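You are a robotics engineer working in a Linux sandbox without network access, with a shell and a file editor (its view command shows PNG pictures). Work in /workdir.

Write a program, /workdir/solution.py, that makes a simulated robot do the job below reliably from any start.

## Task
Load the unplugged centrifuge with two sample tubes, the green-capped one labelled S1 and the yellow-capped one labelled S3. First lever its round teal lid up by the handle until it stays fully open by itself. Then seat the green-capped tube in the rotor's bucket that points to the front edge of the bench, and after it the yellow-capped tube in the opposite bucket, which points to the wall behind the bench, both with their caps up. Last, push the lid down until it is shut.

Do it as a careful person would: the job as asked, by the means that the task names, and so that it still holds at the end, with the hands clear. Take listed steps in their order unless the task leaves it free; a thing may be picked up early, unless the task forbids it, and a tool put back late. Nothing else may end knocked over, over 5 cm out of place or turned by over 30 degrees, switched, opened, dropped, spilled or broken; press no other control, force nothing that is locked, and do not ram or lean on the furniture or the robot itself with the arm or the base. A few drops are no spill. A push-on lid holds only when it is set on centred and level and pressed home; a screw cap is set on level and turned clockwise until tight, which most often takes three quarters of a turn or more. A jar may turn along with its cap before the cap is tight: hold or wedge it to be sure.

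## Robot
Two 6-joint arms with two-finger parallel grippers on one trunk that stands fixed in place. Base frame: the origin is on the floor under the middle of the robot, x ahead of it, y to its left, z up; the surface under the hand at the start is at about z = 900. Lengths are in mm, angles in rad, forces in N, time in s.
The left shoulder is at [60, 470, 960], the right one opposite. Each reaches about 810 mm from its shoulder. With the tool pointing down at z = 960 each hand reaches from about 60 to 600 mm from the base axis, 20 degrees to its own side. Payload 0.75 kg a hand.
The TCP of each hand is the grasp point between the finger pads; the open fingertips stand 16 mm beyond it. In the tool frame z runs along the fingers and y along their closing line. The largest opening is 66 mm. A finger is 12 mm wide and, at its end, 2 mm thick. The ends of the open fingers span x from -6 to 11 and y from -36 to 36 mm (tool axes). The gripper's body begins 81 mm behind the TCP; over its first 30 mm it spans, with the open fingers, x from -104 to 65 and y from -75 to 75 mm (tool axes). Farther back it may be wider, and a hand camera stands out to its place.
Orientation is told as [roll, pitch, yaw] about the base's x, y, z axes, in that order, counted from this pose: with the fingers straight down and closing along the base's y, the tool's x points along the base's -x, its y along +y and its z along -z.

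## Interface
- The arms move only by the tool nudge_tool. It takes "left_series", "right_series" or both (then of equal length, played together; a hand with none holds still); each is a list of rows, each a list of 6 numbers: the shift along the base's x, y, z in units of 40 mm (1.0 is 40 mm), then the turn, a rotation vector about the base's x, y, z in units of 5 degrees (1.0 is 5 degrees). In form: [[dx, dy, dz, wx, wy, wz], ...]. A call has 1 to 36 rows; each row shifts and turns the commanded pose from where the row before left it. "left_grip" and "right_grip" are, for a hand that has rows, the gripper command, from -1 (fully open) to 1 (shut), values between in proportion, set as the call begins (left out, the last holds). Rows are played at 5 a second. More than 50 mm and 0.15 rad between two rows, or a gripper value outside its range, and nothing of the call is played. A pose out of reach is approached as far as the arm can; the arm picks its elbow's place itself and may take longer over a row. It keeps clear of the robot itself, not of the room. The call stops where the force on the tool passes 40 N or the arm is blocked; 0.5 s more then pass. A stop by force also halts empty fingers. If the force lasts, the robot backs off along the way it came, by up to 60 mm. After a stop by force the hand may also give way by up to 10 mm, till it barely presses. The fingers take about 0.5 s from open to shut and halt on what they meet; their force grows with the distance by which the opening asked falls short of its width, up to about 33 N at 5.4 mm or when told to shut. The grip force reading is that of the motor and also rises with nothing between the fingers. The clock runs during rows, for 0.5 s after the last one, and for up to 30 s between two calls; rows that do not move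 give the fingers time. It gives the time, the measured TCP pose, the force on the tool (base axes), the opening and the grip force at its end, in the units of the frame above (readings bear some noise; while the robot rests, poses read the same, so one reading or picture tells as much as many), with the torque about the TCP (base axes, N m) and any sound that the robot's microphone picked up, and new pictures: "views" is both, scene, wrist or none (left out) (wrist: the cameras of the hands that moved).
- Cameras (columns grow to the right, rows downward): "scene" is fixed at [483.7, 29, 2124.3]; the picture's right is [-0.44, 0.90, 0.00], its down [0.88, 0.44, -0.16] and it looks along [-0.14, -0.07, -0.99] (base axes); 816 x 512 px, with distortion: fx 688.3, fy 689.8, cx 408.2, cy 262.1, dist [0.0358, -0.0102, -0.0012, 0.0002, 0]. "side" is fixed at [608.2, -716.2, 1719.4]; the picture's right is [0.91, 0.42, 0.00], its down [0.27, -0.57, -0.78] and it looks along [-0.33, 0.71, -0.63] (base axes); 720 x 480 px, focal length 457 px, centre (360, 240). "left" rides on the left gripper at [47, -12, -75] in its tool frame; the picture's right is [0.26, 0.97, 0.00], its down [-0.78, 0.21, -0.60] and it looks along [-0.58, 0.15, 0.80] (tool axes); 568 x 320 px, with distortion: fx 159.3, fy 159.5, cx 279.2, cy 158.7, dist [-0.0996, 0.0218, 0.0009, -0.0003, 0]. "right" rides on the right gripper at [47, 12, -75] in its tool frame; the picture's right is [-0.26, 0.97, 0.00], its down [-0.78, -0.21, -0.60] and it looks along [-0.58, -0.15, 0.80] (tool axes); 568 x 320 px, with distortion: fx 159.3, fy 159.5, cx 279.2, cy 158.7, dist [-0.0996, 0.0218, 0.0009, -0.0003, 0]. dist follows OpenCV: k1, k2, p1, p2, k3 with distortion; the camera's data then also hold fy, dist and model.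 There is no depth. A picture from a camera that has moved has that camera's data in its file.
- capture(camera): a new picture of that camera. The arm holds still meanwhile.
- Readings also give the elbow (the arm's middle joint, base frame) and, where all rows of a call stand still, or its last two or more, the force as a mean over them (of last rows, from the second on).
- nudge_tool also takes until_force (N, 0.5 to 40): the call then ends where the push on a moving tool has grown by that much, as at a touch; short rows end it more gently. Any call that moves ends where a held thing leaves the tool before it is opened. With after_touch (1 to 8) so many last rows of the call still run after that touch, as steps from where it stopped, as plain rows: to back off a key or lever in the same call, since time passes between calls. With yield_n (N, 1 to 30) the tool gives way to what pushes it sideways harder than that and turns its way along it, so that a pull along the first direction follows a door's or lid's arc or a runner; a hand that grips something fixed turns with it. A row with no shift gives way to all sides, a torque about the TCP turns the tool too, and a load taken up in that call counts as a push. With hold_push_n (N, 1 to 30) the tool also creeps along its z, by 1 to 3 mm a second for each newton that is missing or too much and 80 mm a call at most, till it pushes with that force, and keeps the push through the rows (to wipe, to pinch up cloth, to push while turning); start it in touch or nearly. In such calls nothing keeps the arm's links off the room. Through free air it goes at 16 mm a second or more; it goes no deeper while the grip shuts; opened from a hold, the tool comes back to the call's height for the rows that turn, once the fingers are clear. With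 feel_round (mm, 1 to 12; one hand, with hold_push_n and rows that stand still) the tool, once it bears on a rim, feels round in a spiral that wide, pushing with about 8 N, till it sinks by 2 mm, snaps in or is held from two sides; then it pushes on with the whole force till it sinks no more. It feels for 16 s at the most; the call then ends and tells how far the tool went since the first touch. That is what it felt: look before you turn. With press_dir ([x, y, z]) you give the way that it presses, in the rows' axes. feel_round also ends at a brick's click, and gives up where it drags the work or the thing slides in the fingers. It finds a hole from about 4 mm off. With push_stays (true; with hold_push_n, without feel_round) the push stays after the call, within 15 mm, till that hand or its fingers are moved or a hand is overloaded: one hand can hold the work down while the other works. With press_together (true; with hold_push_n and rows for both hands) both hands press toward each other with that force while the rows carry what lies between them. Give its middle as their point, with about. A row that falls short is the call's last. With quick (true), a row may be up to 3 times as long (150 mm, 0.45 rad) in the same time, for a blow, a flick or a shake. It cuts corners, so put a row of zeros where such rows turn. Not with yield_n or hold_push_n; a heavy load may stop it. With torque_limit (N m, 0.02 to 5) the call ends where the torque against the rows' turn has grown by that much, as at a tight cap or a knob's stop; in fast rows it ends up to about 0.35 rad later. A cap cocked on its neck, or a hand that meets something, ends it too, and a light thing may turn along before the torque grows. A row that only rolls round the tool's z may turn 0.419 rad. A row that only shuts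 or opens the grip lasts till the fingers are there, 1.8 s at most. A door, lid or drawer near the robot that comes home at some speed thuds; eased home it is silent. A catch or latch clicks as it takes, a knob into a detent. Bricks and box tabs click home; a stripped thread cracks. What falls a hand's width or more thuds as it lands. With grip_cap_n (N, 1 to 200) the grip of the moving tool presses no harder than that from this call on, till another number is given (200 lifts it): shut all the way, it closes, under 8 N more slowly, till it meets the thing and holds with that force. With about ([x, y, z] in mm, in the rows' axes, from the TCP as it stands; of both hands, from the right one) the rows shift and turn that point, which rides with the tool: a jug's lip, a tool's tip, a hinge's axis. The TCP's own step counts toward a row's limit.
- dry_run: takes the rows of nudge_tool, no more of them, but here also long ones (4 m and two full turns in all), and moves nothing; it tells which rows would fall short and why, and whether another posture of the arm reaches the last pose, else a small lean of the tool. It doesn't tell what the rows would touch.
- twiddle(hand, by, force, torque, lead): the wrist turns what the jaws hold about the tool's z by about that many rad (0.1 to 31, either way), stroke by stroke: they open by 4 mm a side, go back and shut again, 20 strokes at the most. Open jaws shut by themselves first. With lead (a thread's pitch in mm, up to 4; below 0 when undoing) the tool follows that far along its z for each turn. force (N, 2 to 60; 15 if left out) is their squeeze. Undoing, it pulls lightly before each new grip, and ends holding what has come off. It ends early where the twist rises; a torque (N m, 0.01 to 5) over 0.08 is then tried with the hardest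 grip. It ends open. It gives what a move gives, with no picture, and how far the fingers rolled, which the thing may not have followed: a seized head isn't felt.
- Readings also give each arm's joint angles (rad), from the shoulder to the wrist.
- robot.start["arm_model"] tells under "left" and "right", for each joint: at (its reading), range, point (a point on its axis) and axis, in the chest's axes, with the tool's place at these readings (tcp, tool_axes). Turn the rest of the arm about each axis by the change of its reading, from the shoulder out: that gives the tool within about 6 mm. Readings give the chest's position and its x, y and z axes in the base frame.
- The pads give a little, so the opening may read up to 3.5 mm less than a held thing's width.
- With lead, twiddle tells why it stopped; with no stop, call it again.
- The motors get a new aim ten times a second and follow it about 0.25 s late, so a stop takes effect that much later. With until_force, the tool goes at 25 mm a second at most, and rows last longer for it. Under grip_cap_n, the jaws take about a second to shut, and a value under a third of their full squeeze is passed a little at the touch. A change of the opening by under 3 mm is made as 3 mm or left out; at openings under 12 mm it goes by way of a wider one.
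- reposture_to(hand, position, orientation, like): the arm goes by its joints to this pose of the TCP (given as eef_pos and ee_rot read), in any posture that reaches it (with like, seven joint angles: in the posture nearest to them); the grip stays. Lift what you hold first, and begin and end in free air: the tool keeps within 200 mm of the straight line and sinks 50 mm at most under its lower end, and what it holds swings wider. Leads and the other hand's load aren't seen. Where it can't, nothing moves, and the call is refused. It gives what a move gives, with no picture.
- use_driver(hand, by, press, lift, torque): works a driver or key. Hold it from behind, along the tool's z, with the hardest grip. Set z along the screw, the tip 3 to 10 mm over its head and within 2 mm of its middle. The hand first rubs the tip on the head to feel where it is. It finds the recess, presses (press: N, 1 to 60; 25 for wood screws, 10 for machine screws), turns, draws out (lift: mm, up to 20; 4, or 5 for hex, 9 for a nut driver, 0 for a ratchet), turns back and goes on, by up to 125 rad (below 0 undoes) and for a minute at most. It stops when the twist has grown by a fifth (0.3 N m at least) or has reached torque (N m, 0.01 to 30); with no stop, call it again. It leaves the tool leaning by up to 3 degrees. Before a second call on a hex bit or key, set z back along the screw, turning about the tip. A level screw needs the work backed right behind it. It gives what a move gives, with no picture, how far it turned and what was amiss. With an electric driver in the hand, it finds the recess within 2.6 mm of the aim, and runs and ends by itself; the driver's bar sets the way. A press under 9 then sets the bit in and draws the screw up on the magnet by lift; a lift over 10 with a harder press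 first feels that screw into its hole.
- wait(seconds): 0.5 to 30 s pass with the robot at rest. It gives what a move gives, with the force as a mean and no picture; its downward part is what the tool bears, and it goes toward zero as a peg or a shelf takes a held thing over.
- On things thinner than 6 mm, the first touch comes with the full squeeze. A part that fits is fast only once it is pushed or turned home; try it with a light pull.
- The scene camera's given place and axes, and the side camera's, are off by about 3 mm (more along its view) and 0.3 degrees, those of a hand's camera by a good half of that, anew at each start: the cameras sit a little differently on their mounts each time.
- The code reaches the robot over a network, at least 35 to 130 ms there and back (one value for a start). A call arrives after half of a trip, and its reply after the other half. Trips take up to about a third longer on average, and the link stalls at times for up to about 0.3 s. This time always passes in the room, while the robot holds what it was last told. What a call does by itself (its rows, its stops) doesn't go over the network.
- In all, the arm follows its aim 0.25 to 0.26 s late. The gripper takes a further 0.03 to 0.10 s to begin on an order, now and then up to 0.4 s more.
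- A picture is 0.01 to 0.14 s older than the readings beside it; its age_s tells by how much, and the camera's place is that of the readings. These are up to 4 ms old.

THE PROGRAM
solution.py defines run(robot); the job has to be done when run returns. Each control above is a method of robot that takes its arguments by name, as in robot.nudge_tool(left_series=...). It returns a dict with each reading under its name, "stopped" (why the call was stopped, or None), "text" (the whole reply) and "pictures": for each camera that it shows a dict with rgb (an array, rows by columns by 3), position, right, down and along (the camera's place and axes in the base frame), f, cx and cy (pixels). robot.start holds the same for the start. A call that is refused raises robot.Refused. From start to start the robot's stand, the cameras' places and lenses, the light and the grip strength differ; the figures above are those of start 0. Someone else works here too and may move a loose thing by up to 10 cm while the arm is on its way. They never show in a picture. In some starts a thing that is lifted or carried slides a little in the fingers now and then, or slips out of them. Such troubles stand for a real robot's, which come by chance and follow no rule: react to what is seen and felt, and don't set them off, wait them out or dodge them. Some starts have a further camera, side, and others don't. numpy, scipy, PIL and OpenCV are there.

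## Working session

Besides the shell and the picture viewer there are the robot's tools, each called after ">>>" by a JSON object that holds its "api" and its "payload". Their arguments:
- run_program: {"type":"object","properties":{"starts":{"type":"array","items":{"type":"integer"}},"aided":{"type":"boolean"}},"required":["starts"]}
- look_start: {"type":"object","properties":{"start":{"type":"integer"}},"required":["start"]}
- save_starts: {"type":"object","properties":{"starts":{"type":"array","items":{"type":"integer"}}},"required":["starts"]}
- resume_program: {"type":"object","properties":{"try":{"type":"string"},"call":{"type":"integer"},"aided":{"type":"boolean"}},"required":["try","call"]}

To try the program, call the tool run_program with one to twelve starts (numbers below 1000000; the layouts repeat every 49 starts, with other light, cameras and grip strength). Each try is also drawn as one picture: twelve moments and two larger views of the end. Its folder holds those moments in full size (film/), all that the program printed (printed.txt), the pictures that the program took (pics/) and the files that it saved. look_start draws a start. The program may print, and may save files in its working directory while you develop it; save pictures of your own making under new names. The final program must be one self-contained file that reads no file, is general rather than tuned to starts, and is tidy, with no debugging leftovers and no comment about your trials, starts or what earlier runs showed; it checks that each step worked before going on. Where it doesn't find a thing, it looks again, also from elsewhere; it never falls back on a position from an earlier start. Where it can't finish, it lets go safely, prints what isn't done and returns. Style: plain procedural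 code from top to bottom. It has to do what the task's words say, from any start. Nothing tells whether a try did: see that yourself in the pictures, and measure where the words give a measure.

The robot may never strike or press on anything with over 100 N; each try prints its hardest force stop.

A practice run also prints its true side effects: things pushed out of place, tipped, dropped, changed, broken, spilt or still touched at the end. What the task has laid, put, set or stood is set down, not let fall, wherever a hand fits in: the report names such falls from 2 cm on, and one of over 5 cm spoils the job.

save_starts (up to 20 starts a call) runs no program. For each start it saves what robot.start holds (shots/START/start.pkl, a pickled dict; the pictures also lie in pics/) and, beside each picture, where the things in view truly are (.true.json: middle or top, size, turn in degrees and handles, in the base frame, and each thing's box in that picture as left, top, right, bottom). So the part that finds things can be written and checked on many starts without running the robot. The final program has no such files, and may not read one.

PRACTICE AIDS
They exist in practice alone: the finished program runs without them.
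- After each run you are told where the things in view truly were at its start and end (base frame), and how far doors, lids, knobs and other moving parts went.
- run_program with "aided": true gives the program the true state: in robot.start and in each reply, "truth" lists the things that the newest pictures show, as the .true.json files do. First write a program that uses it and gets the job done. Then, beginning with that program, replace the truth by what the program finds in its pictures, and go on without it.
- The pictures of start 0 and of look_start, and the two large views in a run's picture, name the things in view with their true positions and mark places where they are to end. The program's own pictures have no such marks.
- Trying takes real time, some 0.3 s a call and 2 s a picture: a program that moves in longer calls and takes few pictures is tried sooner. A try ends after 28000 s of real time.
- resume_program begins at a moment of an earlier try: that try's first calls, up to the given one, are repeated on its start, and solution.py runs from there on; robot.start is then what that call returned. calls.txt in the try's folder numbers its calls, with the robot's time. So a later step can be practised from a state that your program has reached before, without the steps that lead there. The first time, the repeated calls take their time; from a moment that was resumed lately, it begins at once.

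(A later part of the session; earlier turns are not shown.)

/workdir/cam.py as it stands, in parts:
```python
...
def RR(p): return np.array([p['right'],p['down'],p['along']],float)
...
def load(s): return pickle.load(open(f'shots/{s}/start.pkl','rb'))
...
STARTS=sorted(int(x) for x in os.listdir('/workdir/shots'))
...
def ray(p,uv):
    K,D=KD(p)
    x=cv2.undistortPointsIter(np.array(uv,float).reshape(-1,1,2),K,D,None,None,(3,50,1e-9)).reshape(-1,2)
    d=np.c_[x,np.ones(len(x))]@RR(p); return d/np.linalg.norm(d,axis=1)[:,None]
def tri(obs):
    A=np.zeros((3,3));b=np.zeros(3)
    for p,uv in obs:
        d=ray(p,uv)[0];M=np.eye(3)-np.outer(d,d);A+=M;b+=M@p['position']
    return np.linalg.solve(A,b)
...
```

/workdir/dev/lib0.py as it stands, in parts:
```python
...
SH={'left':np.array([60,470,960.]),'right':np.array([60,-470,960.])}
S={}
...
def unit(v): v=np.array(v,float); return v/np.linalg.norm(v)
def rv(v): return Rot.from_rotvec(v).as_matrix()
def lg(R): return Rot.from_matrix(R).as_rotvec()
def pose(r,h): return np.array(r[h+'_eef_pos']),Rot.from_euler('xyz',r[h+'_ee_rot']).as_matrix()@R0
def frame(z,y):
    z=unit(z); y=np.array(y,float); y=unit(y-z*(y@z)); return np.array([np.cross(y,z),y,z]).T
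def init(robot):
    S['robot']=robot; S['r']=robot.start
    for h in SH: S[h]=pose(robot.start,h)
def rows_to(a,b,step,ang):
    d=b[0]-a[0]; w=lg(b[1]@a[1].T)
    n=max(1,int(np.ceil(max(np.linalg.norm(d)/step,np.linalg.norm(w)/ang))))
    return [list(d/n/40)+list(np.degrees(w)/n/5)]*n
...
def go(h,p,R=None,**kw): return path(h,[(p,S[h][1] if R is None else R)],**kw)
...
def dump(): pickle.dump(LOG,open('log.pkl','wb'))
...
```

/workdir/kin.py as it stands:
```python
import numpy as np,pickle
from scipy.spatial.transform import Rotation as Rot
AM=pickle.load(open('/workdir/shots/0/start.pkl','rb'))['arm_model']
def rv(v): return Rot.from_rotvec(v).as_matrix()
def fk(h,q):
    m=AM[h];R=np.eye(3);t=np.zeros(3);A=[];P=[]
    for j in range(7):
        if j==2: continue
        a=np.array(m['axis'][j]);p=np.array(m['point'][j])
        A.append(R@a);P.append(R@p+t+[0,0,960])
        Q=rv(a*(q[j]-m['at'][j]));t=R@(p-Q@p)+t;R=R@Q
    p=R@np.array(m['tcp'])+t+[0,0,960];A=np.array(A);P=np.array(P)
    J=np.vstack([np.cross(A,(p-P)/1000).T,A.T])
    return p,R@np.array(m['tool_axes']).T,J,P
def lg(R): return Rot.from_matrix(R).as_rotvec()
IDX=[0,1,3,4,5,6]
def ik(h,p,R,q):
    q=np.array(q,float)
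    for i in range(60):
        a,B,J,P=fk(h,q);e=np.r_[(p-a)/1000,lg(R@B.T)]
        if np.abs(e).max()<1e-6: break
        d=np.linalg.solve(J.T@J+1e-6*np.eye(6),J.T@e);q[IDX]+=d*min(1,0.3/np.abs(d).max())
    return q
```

View /workdir/m.png

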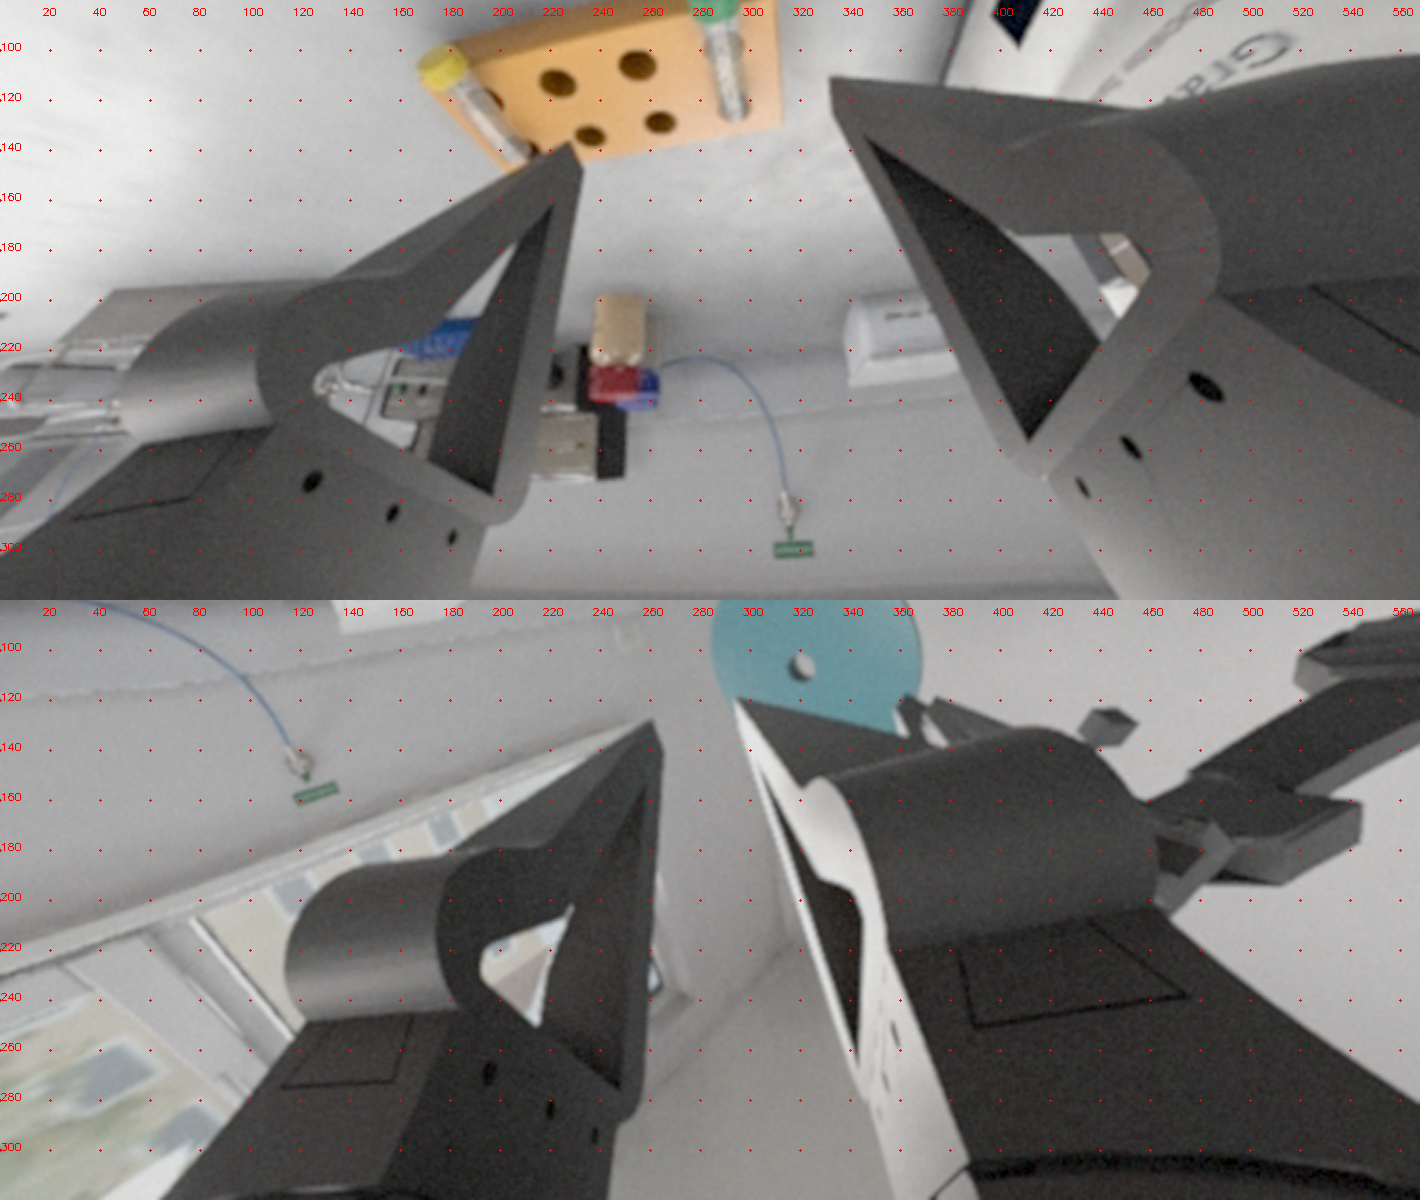

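```bash
cd /workdir; python3 - <<'E'
from cam import *
from scipy.spatial.transform import Rotation as Rot
R0=np.diag([-1.,1,-1])
for h in ['left','right']:
    A=[];B=[]
    for s in STARTS:
        st=load(s);p=st['pictures'][h];R=Rot.from_euler('xyz',st[h+'_ee_rot']).as_matrix()@R0
        A.append(R.T@(p['position']-st[h+'_eef_pos']));B.append(RR(p)@R)
    with np.printoptions(precision=4): print(h,np.mean(A,0),np.std(A,0),np.mean(B,0).ravel(),np.std(B,0).max())
pos=np.mean(A,0);M=np.mean(B,0)
def c(dy):
    q=dict(p);q['position']=pos-[0,dy,0];q['right'],q['down'],q['along']=M;return q
a=lambda u:(u[0]/2.5-.3,(u[1]+200)/2.5-.3);b=lambda u:(u[0]/2.5-.3,(u[1]-400)/2.5-.3)
pts={'tip+':[(571,141),(651,718),(831,77),(736,697)],'tip-':[(584,168),(663,752)],'h1':[(313,481),(490,1073),(1206,387),(895,1035)],'h3':[(452,537),(595,1136),(1083,487),(880,1115)],'bi':[(272,427),(458,1010),(1212,297),(888,947)],'bo':[(135,440),(306,1020)],'kink':[(402,272),(543,848),(1010,150),(803,788)],'tri':[(493,497),(620,1090),(1029,440),(857,1065)]}
for k,v in pts.items():
    print(k,tri([(c(-33),a(v[0])),(c(-10),b(v[1]))]),end=' ')
    if len(v)>2: print(tri([(c(33),a(v[2])),(c(10),b(v[3]))]),tri([(c(-33),a(v[0])),(c(-10),b(v[1])),(c(33),a(v[2])),(c(10),b(v[3]))]))
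    else: print()
def ony(q,uv,y=0):
    d=ray(q,uv)[0];return q['position']+d*(y-q['position'][1])/d[1]
for u in [(1100,127),(1150,140),(1200,190),(1220,250),(1010,455),(1120,598)]: print(u,ony(c(33),a(u)))
E
```

```text
left [ 47.0648 -12.4862 -75.1044] [0.3776 0.3733 0.1449] [ 0.256   0.9667 -0.0001 -0.7758  0.2054 -0.5967 -0.5768  0.1528  0.8025] 0.0010806161901245838
right [ 47.0522  12.4839 -74.6896] [0.4377 0.4106 0.1962] [-0.2558  0.9667 -0.     -0.7757 -0.2053 -0.5967 -0.5769 -0.1527  0.8024] 0.0012315699303945622
tip+ [ 6.8 -0.8 19.5] [ 8.   1.6 16.8] [ 8.9  1.1 14.7]
tip- [-2.2 -0.5 18.3] 
h1 [ 11.5  -7.5 -61.9] [ 11.3   9.1 -62. ] [ 20.7   4.1 -65.3]
h3 [-12.6  -7.5 -61.9] [-13.1   8.9 -61.9] [  2.2   3.6 -65.1]
bi [ 19.5  -6.3 -59.7] [ 18.    9.5 -58.5] [ 26.2   4.2 -63.2]
bo [ 20.4 -23.6 -59.6] 
kink [ 18.6  -5.6 -38.2] [ 19.    7.2 -38.5] [ 24.6   3.4 -45.9]
tri [-18.4  -7.4 -55. ] [-17.2   8.1 -55.1] [ -2.5   3.5 -59.7]
(1100, 127) [ 31.9   0.  -55.1]
(1150, 140) [ 32.7   0.  -58. ]
(1200, 190) [ 31.6   0.  -61. ]
(1220, 250) [ 29.5   0.  -62.9]
(1010, 455) [ -4.8   0.  -60. ]
(1120, 598) [  0.    0.  -71.2]
```

```bash
cd /workdir; cat > dev/t6.py <<'E'
IDX=[0,1,3,4,5,6]
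def fk(h,q):
    m=AM[h];R=np.eye(3);t=np.zeros(3);A=[];P=[]
    for i,j in enumerate(IDX):
        a=unit(m['axis'][j]);p=np.array(m['point'][j])
        A.append(R@a);P.append(R@p+t+[0,0,960])
        Q=rv(a*(q[i]-m['at'][j]));t=R@(p-Q@p)+t;R=R@Q
    p=R@np.array(m['tcp'])+t+[0,0,960];A=np.array(A);P=np.array(P)
    return p,Rot.from_matrix(R@np.array(m['tool_axes']).T).as_matrix(),np.vstack([np.cross(A,(p-P)/1000).T,A.T])
def ik(h,p,R,q):
    q=np.array(q,float)
    for i in range(60):
        a,B,J=fk(h,q);e=np.r_[(p-a)/1000,lg(R@B.T)]
        if np.abs(e).max()<1e-7: break
        d=np.linalg.solve(J.T@J+1e-6*np.eye(6),J.T@e);q+=d*min(1,0.3/np.abs(d).max())
    return q
def tool(az,t):
    az,t=np.radians([az,t]);d=np.array([np.cos(az),np.sin(az),0])
    return frame(d*np.sin(t)-[0,0,np.cos(t)],[-d[1],d[0],0])
AM={}
def run(robot):
    init(robot);AM.update(robot.start['arm_model'])
    D=[];rng=np.random.default_rng(0)
    def jm(h,qc,tag):
        b=fk(h,qc)[:2];rows=rows_to(S[h],b,30,0.12)+[[0]*6];S[h]=b
        r=robot.nudge_tool(**{h+'_series':rows});S['r']=r
        if r['stopped']: S[h]=pose(r,h);print(r['stopped'])
        D.append((h,tag,qc.copy(),ik(h,*pose(r,h),qc),np.array(r[h+'_joint angles'])[IDX],r[h+'_wrist_force']))
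    h='left'
    go(h,[540,80,1180],tool(-40,55))
    q=ik(h,*S[h],np.array(S['r'][h+'_joint angles'])[IDX])
    for j,st,n in [(0,1.5,12),(1,3,12),(3,4,12),(4,4,12)]:
        for sg in ([-1,1] if j==1 else [1,-1]):
            for k in range(n):
                q[j]+=sg*st/1000;jm(h,q,'s%d'%j)
    for h in ['left','right']:
        sg=1 if h=='left' else -1
        for k in range(8):
            d=rng.uniform(450,660);az=rng.uniform(10,40)*-sg
            z=rng.uniform(1190,1220) if h=='left' else rng.uniform(1040,1100)
            if h=='right': az=rng.uniform(0,15)
            p=SH[h]+[d*np.cos(np.radians(az)),d*np.sin(np.radians(az)),z-960]
            t=np.interp(d,[450,660],[30,65] if h=='left' else [15,55])
            go(h,p,tool(az+rng.uniform(-10,10),t))
            q=ik(h,*S[h],np.array(S['r'][h+'_joint angles'])[IDX]);jm(h,q,'new')
            for m in range(6): jm(h,q+rng.uniform(-1,1,6)*[.03,.03,.04,.08,.06,.08],'r')
    pickle.dump(D,open('D.pkl','wb'))
E
cat dev/lib0.py dev/t6.py > solution.py
```

```text
(no output)
```

>>> {"api": "run_program", "payload": {"starts": [2,5], "aided": true}}

```text
start 2: the program ran to its end; ended at 234 s after 225 calls; force stops 0; side effects: none; picture: runs/012_start2/film.png
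truly, at the start (base frame, mm): centrifuge lid middle [540.0, 51.0, 1063.0], turned to -0.0 degrees (shut 0.0, open 100.0); sample tube middle [522.0, -200.0, 938.0], turned -90.0 degrees; sample tube middle [522.0, -320.0, 938.0], turned -90.0 degrees; notebook cover middle [490.0, 500.0, 912.0], turned to -0.0 degrees (shut 0.0, open 175.0); notebook middle [490.0, 500.0, 905.0], turned -90.0 degrees; tube cap middle [493.0, -320.0, 938.0], turned -90.0 degrees; bench centrifuge cord middle [557.0, 328.0, 911.0]; tube cap middle [493.0, -200.0, 938.0], turned -90.0 degrees; tube stand middle [540.0, -260.0, 915.0], turned -90.0 degrees; marker pen middle [650.0, 500.0, 909.0], turned -90.0 degrees
truly, at the end (base frame, mm): centrifuge lid middle [540.0, 51.0, 1063.0], turned to -0.0 degrees (shut 0.0, open 100.0); sample tube middle [522.0, -200.0, 938.0], turned -90.0 degrees; sample tube middle [522.0, -320.0, 938.0], turned -90.0 degrees; tube cap middle [493.0, -320.0, 938.0], turned -90.0 degrees; tube stand middle [540.0, -260.0, 915.0], turned -90.0 degrees; bottle cap middle [869.0, -384.0, 1001.0], turned -22.0 degrees; sample bottle middle [869.0, -384.0, 957.0], turned -22.0 degrees; centrifuge rotor middle [540.0, 50.0, 994.0], turned to -0.0 degrees (shut 0.0, open 360.0); tube cap middle [493.0, -200.0, 938.0], turned -90.0 degrees; bench centrifuge middle [540.0, 52.0, 976.0], turned 0.0 degrees; vial head middle [769.0, -683.0, 998.0], turned -90.0 degrees; centrifuge mains switch middle [635.0, -84.0, 941.0], turned to -12.0 degrees (shut -12.0, open 12.0); centrifuge stop button middle [598.0, -82.0, 942.0], slid to -0.0 (shut 0.0, open 3.0); centrifuge start button middle [570.0, -82.0, 942.0], slid to -0.0 (shut 0.0, open 3.0); bench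 centrifuge cord middle [557.0, 328.0, 911.0]; medium capillary tube middle [750.0, -729.0, 1072.0]
truly, parts that move: centrifuge lid turns from 0 (shut) to 100 (open) degrees: -0 at the start, -0 to -0 on the way, -0 at the end; notebook cover turns from 0 (shut) to 175 (open) degrees: -0 at the start, -0 to -0 on the way, -0 at the end; centrifuge rotor turns from 0 (shut) to 360 (open) degrees: -0 at the start, -0 to -0 on the way, -0 at the end; centrifuge start button slides from 0 (shut) to 3 (open) mm: -0 at the start, -0 to -0 on the way, -0 at the end; centrifuge stop button slides from 0 (shut) to 3 (open) mm: -0 at the start, -0 to -0 on the way, -0 at the end; centrifuge mains switch turns from -12 (shut) to 12 (open) degrees: -12 at the start, -12 to -12 on the way, -12 at the end
 left t 3.8 cmd [ 540.   80. 1180.] err [ 0.6  3.2 -8.1] [0.6 0.7 0.5] F [-16.6, 13.8, -10.6] gap 66.0  
 left t 98.0 cmd [ 614.9  288.7 1191.2] err [  5.7  -4.5 -23.2] [ 0.7  2.  -0.1] F [-5.0, 0.5, -9.8] gap 66.0  
 left t 106.1 cmd [ 596.8  278.3 1207.8] err [  8.3  -0.5 -23.1] [ 0.6  2.1 -0.2] F [-3.8, 2.3, -9.6] gap 66.0  
 left t 114.4 cmd [ 612.4  213.3 1205.9] err [ 0.   1.3 -9.2] [ 0.5  1.  -0.2] F [-17.2, 8.9, -11.0] gap 66.0  
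 left t 123.0 cmd [ 541.1  266.7 1219. ] err [  8.6  -4.3 -19.9] [ 1.1  1.6 -0.1] F [9.7, -5.4, 2.2] gap 66.0  
 left t 131.3 cmd [ 548.2  263.8 1204.7] err [  4.7  -1.5 -10.8] [ 0.8  1.  -0.4] F [13.9, -5.9, 11.1] gap 66.0  
 left t 140.0 cmd [ 558.   330.7 1210.2] err [  6.1  -3.2 -16.2] [0.5 1.5 0.1] F [18.2, -4.9, 11.7] gap 66.0  
 left t 149.4 cmd [ 440.2  163.4 1214. ] err [ 0.9  0.9 -7.3] [0.6 0.6 0. ] F [-9.9, 8.0, -13.2] gap 66.0  
 left t 157.9 cmd [ 528.2  170.5 1217.4] err [-2.8 -0.6 -6.5] [ 0.8  0.7 -0. ] F [-16.3, 9.7, -12.5] gap 66.0  
 right t 168.2 cmd [ 628.4 -457.2 1093.9] err [-5.3  0.3 -7.6] [-0.1  1.1  0. ] F [-17.7, -0.4, -5.9] gap 66.0  
 right t 176.1 cmd [ 632.7 -459.1 1055.4] err [ 0.1  0.3 -6. ] [0.  0.7 0.1] F [8.2, 0.1, 6.3] gap 66.0  
 right t 185.0 cmd [ 514.2 -349.5 1059.4] err [  5.1  -0.1 -14.2] [-0.7  1.2 -0.4] F [18.7, 5.7, 3.1] gap 66.0  
 right t 193.8 cmd [ 646.2 -394.9 1090.5] err [-6.2  1.9 -5.9] [-0.   1.1 -0. ] F [-19.0, -2.5, -5.5] gap 66.0  
 right t 201.7 cmd [ 640.9 -410.9 1073.5] err [ 0.   2.2 -5.6] [-0.1  0.8  0. ] F [7.7, 2.9, 4.9] gap 66.0  
 right t 210.2 cmd [ 659.3 -356.1 1059.4] err [-3.3 -4.3 -5. ] [-0.4  0.8  0. ] F [-12.8, -2.7, -1.2] gap 66.0  
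 right t 218.6 cmd [ 622.2 -466.7 1088.4] err [  3.6   4.9 -27.1] [-0.4  2.6  0.2] F [1.9, 0.3, -7.6] gap 66.0  
 right t 227.1 cmd [ 647.  -405.1 1051. ] err [-2.  -1.5  1.3] [ 0.1  0.3 -0.1] F [2.6, -0.2, 6.4] gap 66.0

start 5: the program ran to its end; ended at 235 s after 225 calls; force stops 0; side effects: none; picture: runs/012_start5/film.png
truly, at the start (base frame, mm): centrifuge lid middle [540.0, 51.0, 1063.0], turned to -0.0 degrees (shut 0.0, open 100.0); sample tube middle [522.0, -200.0, 938.0], turned -90.0 degrees; sample tube middle [522.0, -320.0, 938.0], turned -90.0 degrees; notebook cover middle [490.0, 500.0, 912.0], turned to -0.0 degrees (shut 0.0, open 175.0); notebook middle [490.0, 500.0, 905.0], turned -90.0 degrees; tube cap middle [493.0, -320.0, 938.0], turned -90.0 degrees; bench centrifuge cord middle [557.0, 328.0, 911.0]; tube cap middle [493.0, -200.0, 938.0], turned -90.0 degrees; tube stand middle [540.0, -260.0, 915.0], turned -90.0 degrees; marker pen middle [650.0, 500.0, 909.0], turned -90.0 degrees
truly, at the end (base frame, mm): centrifuge lid middle [540.0, 51.0, 1063.0], turned to -0.0 degrees (shut 0.0, open 100.0); sample tube middle [522.0, -200.0, 938.0], turned -90.0 degrees; sample tube middle [522.0, -320.0, 938.0], turned -90.0 degrees; tube cap middle [493.0, -320.0, 938.0], turned -90.0 degrees; tube stand middle [540.0, -260.0, 915.0], turned -90.0 degrees; bottle cap middle [869.0, -384.0, 1001.0], turned -22.0 degrees; sample bottle middle [869.0, -384.0, 957.0], turned -22.0 degrees; tube cap middle [493.0, -200.0, 938.0], turned -90.0 degrees; centrifuge rotor middle [540.0, 50.0, 994.0], turned to -0.0 degrees (shut 0.0, open 360.0); bench centrifuge middle [540.0, 52.0, 976.0], turned 0.0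 degrees; bottle cap middle [942.0, -380.0, 995.0], turned -30.0 degrees; sample bottle middle [942.0, -380.0, 953.0], turned -30.0 degrees; vial head middle [769.0, -683.0, 998.0], turned -90.0 degrees; centrifuge mains switch middle [635.0, -84.0, 941.0], turned to -12.0 degrees (shut -12.0, open 12.0); bench centrifuge cord middle [557.0, 328.0, 911.0]; bottle cap middle [998.0, -406.0, 997.0], turned -38.0 degrees
truly, parts that move: centrifuge lid turns from 0 (shut) to 100 (open) degrees: -0 at the start, -0 to -0 on the way, -0 at the end; notebook cover turns from 0 (shut) to 175 (open) degrees: -0 at the start, -0 to -0 on the way, -0 at the end; centrifuge rotor turns from 0 (shut) to 360 (open) degrees: -0 at the start, -0 to -0 on the way, -0 at the end; centrifuge mains switch turns from -12 (shut) to 12 (open) degrees: -12 at the start, -12 to -12 on the way, -12 at the end
 left t 3.8 cmd [ 540.   80. 1180.] err [ 0.1  4.6 -7.5] [0.7 0.7 0.4] F [-15.7, 11.6, -8.2] gap 66.0  
 left t 98.1 cmd [ 614.9  288.7 1191.2] err [  5.7  -2.5 -19.1] [ 0.4  1.5 -0.1] F [-7.4, 1.1, -8.6] gap 66.0  
 left t 106.2 cmd [ 596.8  278.3 1207.8] err [  8.7  -1.1 -28.1] [ 0.5  2.5 -0.1] F [3.4, -0.4, -6.9] gap 66.0  
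 left t 114.5 cmd [ 612.4  213.3 1205.9] err [ 1.7  0.5 -5.9] [0.2 0.9 0.1] F [-12.6, 6.0, -4.8] gap 66.0  
 left t 123.0 cmd [ 541.1  266.7 1219. ] err [ 10.7  -6.9 -19.3] [ 0.7  1.3 -0.1] F [13.8, -7.9, 6.4] gap 66.0  
 left t 131.5 cmd [ 548.2  263.8 1204.7] err [  3.2  -0.8 -11.3] [ 0.7  1.3 -0.2] F [4.6, -0.9, 3.8] gap 66.0  
 left t 140.3 cmd [ 558.   330.7 1210.2] err [  7.2  -3.6 -20.5] [0.6 1.9 0.1] F [14.3, -5.1, 5.1] gap 66.0  
 left t 149.6 cmd [ 440.2  163.4 1214. ] err [  3.6  -0.7 -11. ] [0.4 0.7 0.3] F [-6.3, 6.6, -12.1] gap 66.0  
 left t 158.0 cmd [ 528.2  170.5 1217.4] err [-4.   1.1 -6.4] [ 0.8  0.7 -0.1] F [-15.8, 8.2, -10.8] gap 66.0  
 right t 168.3 cmd [ 628.4 -457.2 1093.9] err [-4.6  0.9 -5.5] [-0.1  1.1  0.1] F [-19.7, 0.5, -7.2] gap 66.0  
 right t 176.2 cmd [ 632.7 -459.1 1055.4] err [-0.2 -1.6 -2.5] [0.1 0.4 0.2] F [5.1, -0.7, 6.5] gap 66.0  
 right t 185.2 cmd [ 514.2 -349.5 1059.4] err [  4.9   0.4 -12.6] [-0.3  0.9 -0.3] F [19.1, 5.8, 3.7] gap 66.0  
 right t 194.1 cmd [ 646.2 -394.9 1090.5] err [-3.7  3.7 -9.2] [-0.1  1.2 -0.2] F [-20.0, -1.8, -6.6] gap 66.0  
 right t 202.0 cmd [ 640.9 -410.9 1073.5] err [ 2.2  0.9 -9.9] [-0.   0.8  0.2] F [13.3, 1.3, 7.6] gap 66.0  
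 right t 210.4 cmd [ 659.3 -356.1 1059.4] err [-4.8  3.1 -1.1] [-0.2  0.4 -0.1] F [-5.5, -1.3, 2.2] gap 66.0  
 right t 218.8 cmd [ 622.2 -466.7 1088.4] err [  3.1  -0.  -26.1] [-0.3  2.2  0.6] F [-0.7, -0.2, -8.4] gap 66.0  
 right t 227.4 cmd [ 647.  -405.1 1051. ] err [-2.1 -0.3  1.1] [ 0.2  0.2 -0.2] F [5.0, 0.3, 7.6] gap 66.0
```

```bash
cd /workdir; python3 - <<'E'
import pickle,glob,numpy as np
np.set_printoptions(precision=1,suppress=True,linewidth=200)
for d in sorted(glob.glob('runs/*'))[-2:]:
    D=pickle.load(open(d+'/D.pkl','rb'));print(d)
    for j in [0,1,3,4]:
        I=[i for i,x in enumerate(D) if x[1]=='s%d'%j]
        print(j,'dq',np.array([(D[i][3]-D[i-1][3])[j]*1000 for i in I[1:]]))
        print('   e',np.array([(D[i][2]-D[i][3])[j]*1000 for i in I[1:]]).round().astype(int),'others',(np.ptp([D[i][3] for i in I],axis=0)*1000).round())
    for h in ['left','right']:
        I=[i for i,x in enumerate(D) if x[1]=='r' and x[0]==h]
        e=np.array([(D[i][2]-D[i][3])*1000 for i in I]);dq=np.array([(D[i][3]-D[i-1][3])*1000 for i in I])
        print(h,' | '.join('%.0f(%.0f) %.0f(%.0f)'%(e[dq[:,j]<-4,j].mean(),e[dq[:,j]<-4,j].std(),e[dq[:,j]>4,j].mean(),e[dq[:,j]>4,j].std()) for j in range(6)))
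E
```

```text
runs/012_start2
0 dq [ 2.1  2.1  0.2  0.2  2.   2.2  1.3  1.1  3.   0.3  2.3  0.2  0.2 -0.2 -0.2 -2.2 -0.4 -0.1 -0.9 -3.9 -3.4 -1.8 -0.2]
   e [ 3  2  3  5  4  3  4  4  3  4  3  1  0 -2 -3 -2 -4 -5 -5 -3 -1 -1 -2] others [17.  6. 12. 13. 12. 13.]
1 dq [-0.6  1.   0.2 -1.2 -0.1 -1.3  0.7 -0.2 -0.4 -0.7 -4.9  0.8 -0.2 -0.2 -0.3 -1.8  1.6  0.2 -0.7 -0.4  0.4  1.  -0.4]
   e [-14 -18 -21 -23 -26 -28 -31 -34 -37 -39 -37 -35 -32 -29 -25 -21 -19 -16 -13  -9  -7  -5  -1] others [ 2. 10.  7.  7. 16.  5.]
3 dq [  7.2   0.2   1.4   7.1  -0.2  -1.    3.6   0.5  19.3   0.   -2.4   0.   -4.4  -0.3  -3.2  -2.7   0.2  -7.5   0.5 -12.9   0.   -5.3  -0.2]
   e [-4  0  3  0  4  9  9 13 -3  1  8  4  4  0  0 -2 -6 -2 -7  2 -2 -1 -5] others [ 2.  5.  6. 38.  8. 12.]
4 dq [ -2.    3.7   2.9  11.3   1.    0.    9.9  -2.4  13.3  -0.2  -4.2  -0.2   6.2   0.6 -14.    0.5   2.4  -6.6   0.6  -9.7   0.6 -12.8   2.4]
   e [13 13 15  7 10 14  8 15  5 10 18 14  4 -1  9  5 -2  1 -4  2 -3  6  0] others [ 1.  4. 13. 14. 42. 12.]
left -4(2) 2(3) | -34(7) -0(2) | -11(6) -0(8) | 0(4) 5(4) | -0(7) 4(4) | -2(3) 3(4)
right -5(2) 1(3) | -30(1) 6(2) | -22(5) -7(6) | -1(6) 4(5) | 2(4) 9(6) | -5(6) 2(6)
runs/012_start5
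0 dq [ 2.7  3.3  3.3  0.2  0.9  1.4  0.1  3.2  0.2  3.3 -0.1  0.2 -0.1 -0.5 -2.1 -0.2 -0.1 -2.5 -1.7 -0.3 -2.8 -0.8 -0.6]
   e [ 2  0 -2  0  0  0  2  0  1  0  1  0 -2 -3 -2 -3 -5 -4 -4 -5 -4 -4 -5] others [19.  9. 16. 12. 19. 13.]
1 dq [ 2.4 -1.3  0.8  0.3 -1.1 -0.  -1.2  1.2  0.2 -1.9  0.1 -0.8 -1.1 -0.4 -0.6  0.5 -1.   0.6 -0.3  1.1 -0.3  2.1 -0.6]
   e [-13 -14 -18 -21 -23 -26 -28 -32 -35 -37 -40 -36 -32 -28 -25 -22 -18 -16 -13 -11  -7  -6  -3] others [ 5.  6. 21. 10. 23. 11.]
3 dq [  0.2  -0.9   9.1   2.8   0.2   9.7   0.2   2.8   1.6  11.1  -1.6   3.    1.   -0.3  -4.4  -0.3 -15.    0.   -2.5  -8.5   4.1  -0.   -6.4]
   e [  5  10   5   6  10   4   8   9  12   5  10   3  -2  -5  -5  -9   2  -2  -3   1  -7 -11  -8] others [ 4.  5. 14. 40. 16. 10.]
4 dq [ -0.9   3.8   9.2  -0.3   3.5   2.9   7.3   4.8  -0.8   5.3   9.5   0.2  -3.6 -10.5   0.6   0.8 -12.    0.3   0.4 -13.4   1.7  -8.    0.2]
   e [15 16 11 15 15 16 13 12 17 16 10  6  6 12  8  3 11  7  2 12  6 10  6] others [ 2.  4.  6.  9. 45.  4.]
left -3(3) 1(2) | -31(9) 7(8) | -24(6) -9(11) | -1(5) 4(4) | 5(6) 12(6) | -2(4) 1(4)
right -2(3) 1(3) | -33(6) 3(6) | -18(5) -8(7) | -3(4) 3(4) | 0(5) 10(5) | -3(6) 4(6)
```

```bash
cd /workdir; python3 - <<'E'
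import pickle,glob,numpy as np
from kin import *
np.set_printoptions(precision=1,suppress=True,linewidth=220)
D=pickle.load(open('runs/012_start2/D.pkl','rb'))
for j in [1,3]:
    I=[i for i,x in enumerate(D) if x[1]=='s%d'%j]
    print(j);print((np.array([D[i][4]-D[I[0]][4] for i in I]).T*1000).round().astype(int))
    f=lambda q:fk('left',np.insert(q,2,0))[0]
    print(np.array([f(D[i][3])-f(D[I[0]][3]) for i in I]).T)
E
python3 -c "
import pickle
L=pickle.load(open('runs/010_start2/log.pkl','rb'))
r=L[-1][1];print(r['left_eef_pos'],r['left_ee_rot'],r['left_joint angles']);r=L[-2][1];print(r['left_eef_pos'],r['left_ee_rot'],r['left_joint angles'])"
```

```text
1
[[ 0  0  0  0  0  0  0  0 -2 -2 -2 -2 -2 -2 -2 -2 -2 -2 -2 -2 -2 -2 -2 -2]
 [ 0  0  0  0  0  0  0  0 -2 -2 -3 -7 -7 -7 -7 -7 -7 -7 -7 -7 -7 -7 -7 -7]
 [ 0  4  4  0  0  2  0  0  0  0  2  2  2  2  2  2  4  4  4  4  4  2  2  4]
 [ 0  0  0  0  0  0  0  0  0  0  1  1  1  1  1  1  1  3  3  5  5  3  3  3]
 [ 0 -4  3  8  0  0  7  0 -2  1  1  0  0 -2  1  1 -6  3  3 -4  0  0 -2 -2]
 [ 0  0  0  0  0  0  0  0  0  0  0  0  0  0  0 -2 -2 -2 -2 -2 -4 -4 -4 -4]]
[[ 0.   0.2 -0.2 -0.5  0.2  0.2 -0.6  0.1  0.  -0.2 -0.2 -1.  -0.9 -0.8 -1.  -1.  -0.6 -1.3 -1.3 -1.1 -1.3 -1.2 -0.9 -0.9]
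 [ 0.  -0.   0.5  0.6  0.4  0.4  0.8  0.4  0.4  0.7  0.7  1.4  1.4  1.2  1.5  1.5  1.4  1.3  1.3  1.   1.3  1.3  1.2  1.2]
 [ 0.  -1.1 -2.1 -1.4 -0.1 -0.2 -1.   0.8  0.9  0.7  1.3  3.2  3.6  3.9  3.2  3.6  4.3  3.2  3.4  4.5  3.7  3.7  4.   3.7]]
3
[[ 0  0  0  0  0  0  0  0  0  0  0  0  0  0  0  0  0  0  0  0  0  0  0  0]
 [ 0  0  0  0  2  2  2  2  2  2  2  3  3  3  3  3  3  3  3  3  3  5  5  5]
 [ 0  0  0  0 -2 -2 -2 -2 -2 -2 -2 -2 -2 -2  0  0  0  0  0  0  0  0 -2 -2]
 [ 0  9  9 11 16 16 16 21 21 37 37 39 37 33 33 30 28 28 18 18  5  5  2  2]
 [ 0  0  0  0  0  0  0  2  2  2  3  3  3  2  2  2  2  2  2  2  2  3  3  3]
 [ 0  0  2  4  5  5  7 11 12  7  7  7  9  7  7  7  5  5  5  4  9  9  9  9]]
[[ 0.  -1.  -0.9 -0.9 -1.2 -1.2 -1.2 -1.9 -1.9 -3.6 -3.6 -3.6 -3.6 -3.4 -3.4 -3.  -2.6 -2.5 -1.5 -1.5 -0.4 -0.4 -0.1 -0.1]
 [ 0.  -1.  -1.  -1.  -1.7 -1.8 -1.9 -2.5 -2.6 -4.7 -4.7 -4.8 -4.8 -4.2 -4.3 -3.9 -4.  -4.  -2.5 -2.5 -1.1 -1.1 -0.7 -0.8]
 [ 0.  -0.4 -0.6 -0.7 -0.8 -0.8 -0.9 -0.9 -1.  -1.  -1.1 -1.2 -1.4 -1.9 -2.2 -2.4 -2.6 -2.7 -2.9 -3.1 -3.3 -3.3 -3.4 -3.5]]Traceback (most recent call last):
  File "<string>", line 4, in <module>
    r=L[-1][1];print(r['left_eef_pos'],r['left_ee_rot'],r['left_joint angles']);r=L[-2][1];print(r['left_eef_pos'],r['left_ee_rot'],r['left_joint angles'])
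                     ~^^^^^^^^^^^^^^^^
KeyError: 'left_eef_pos'
```

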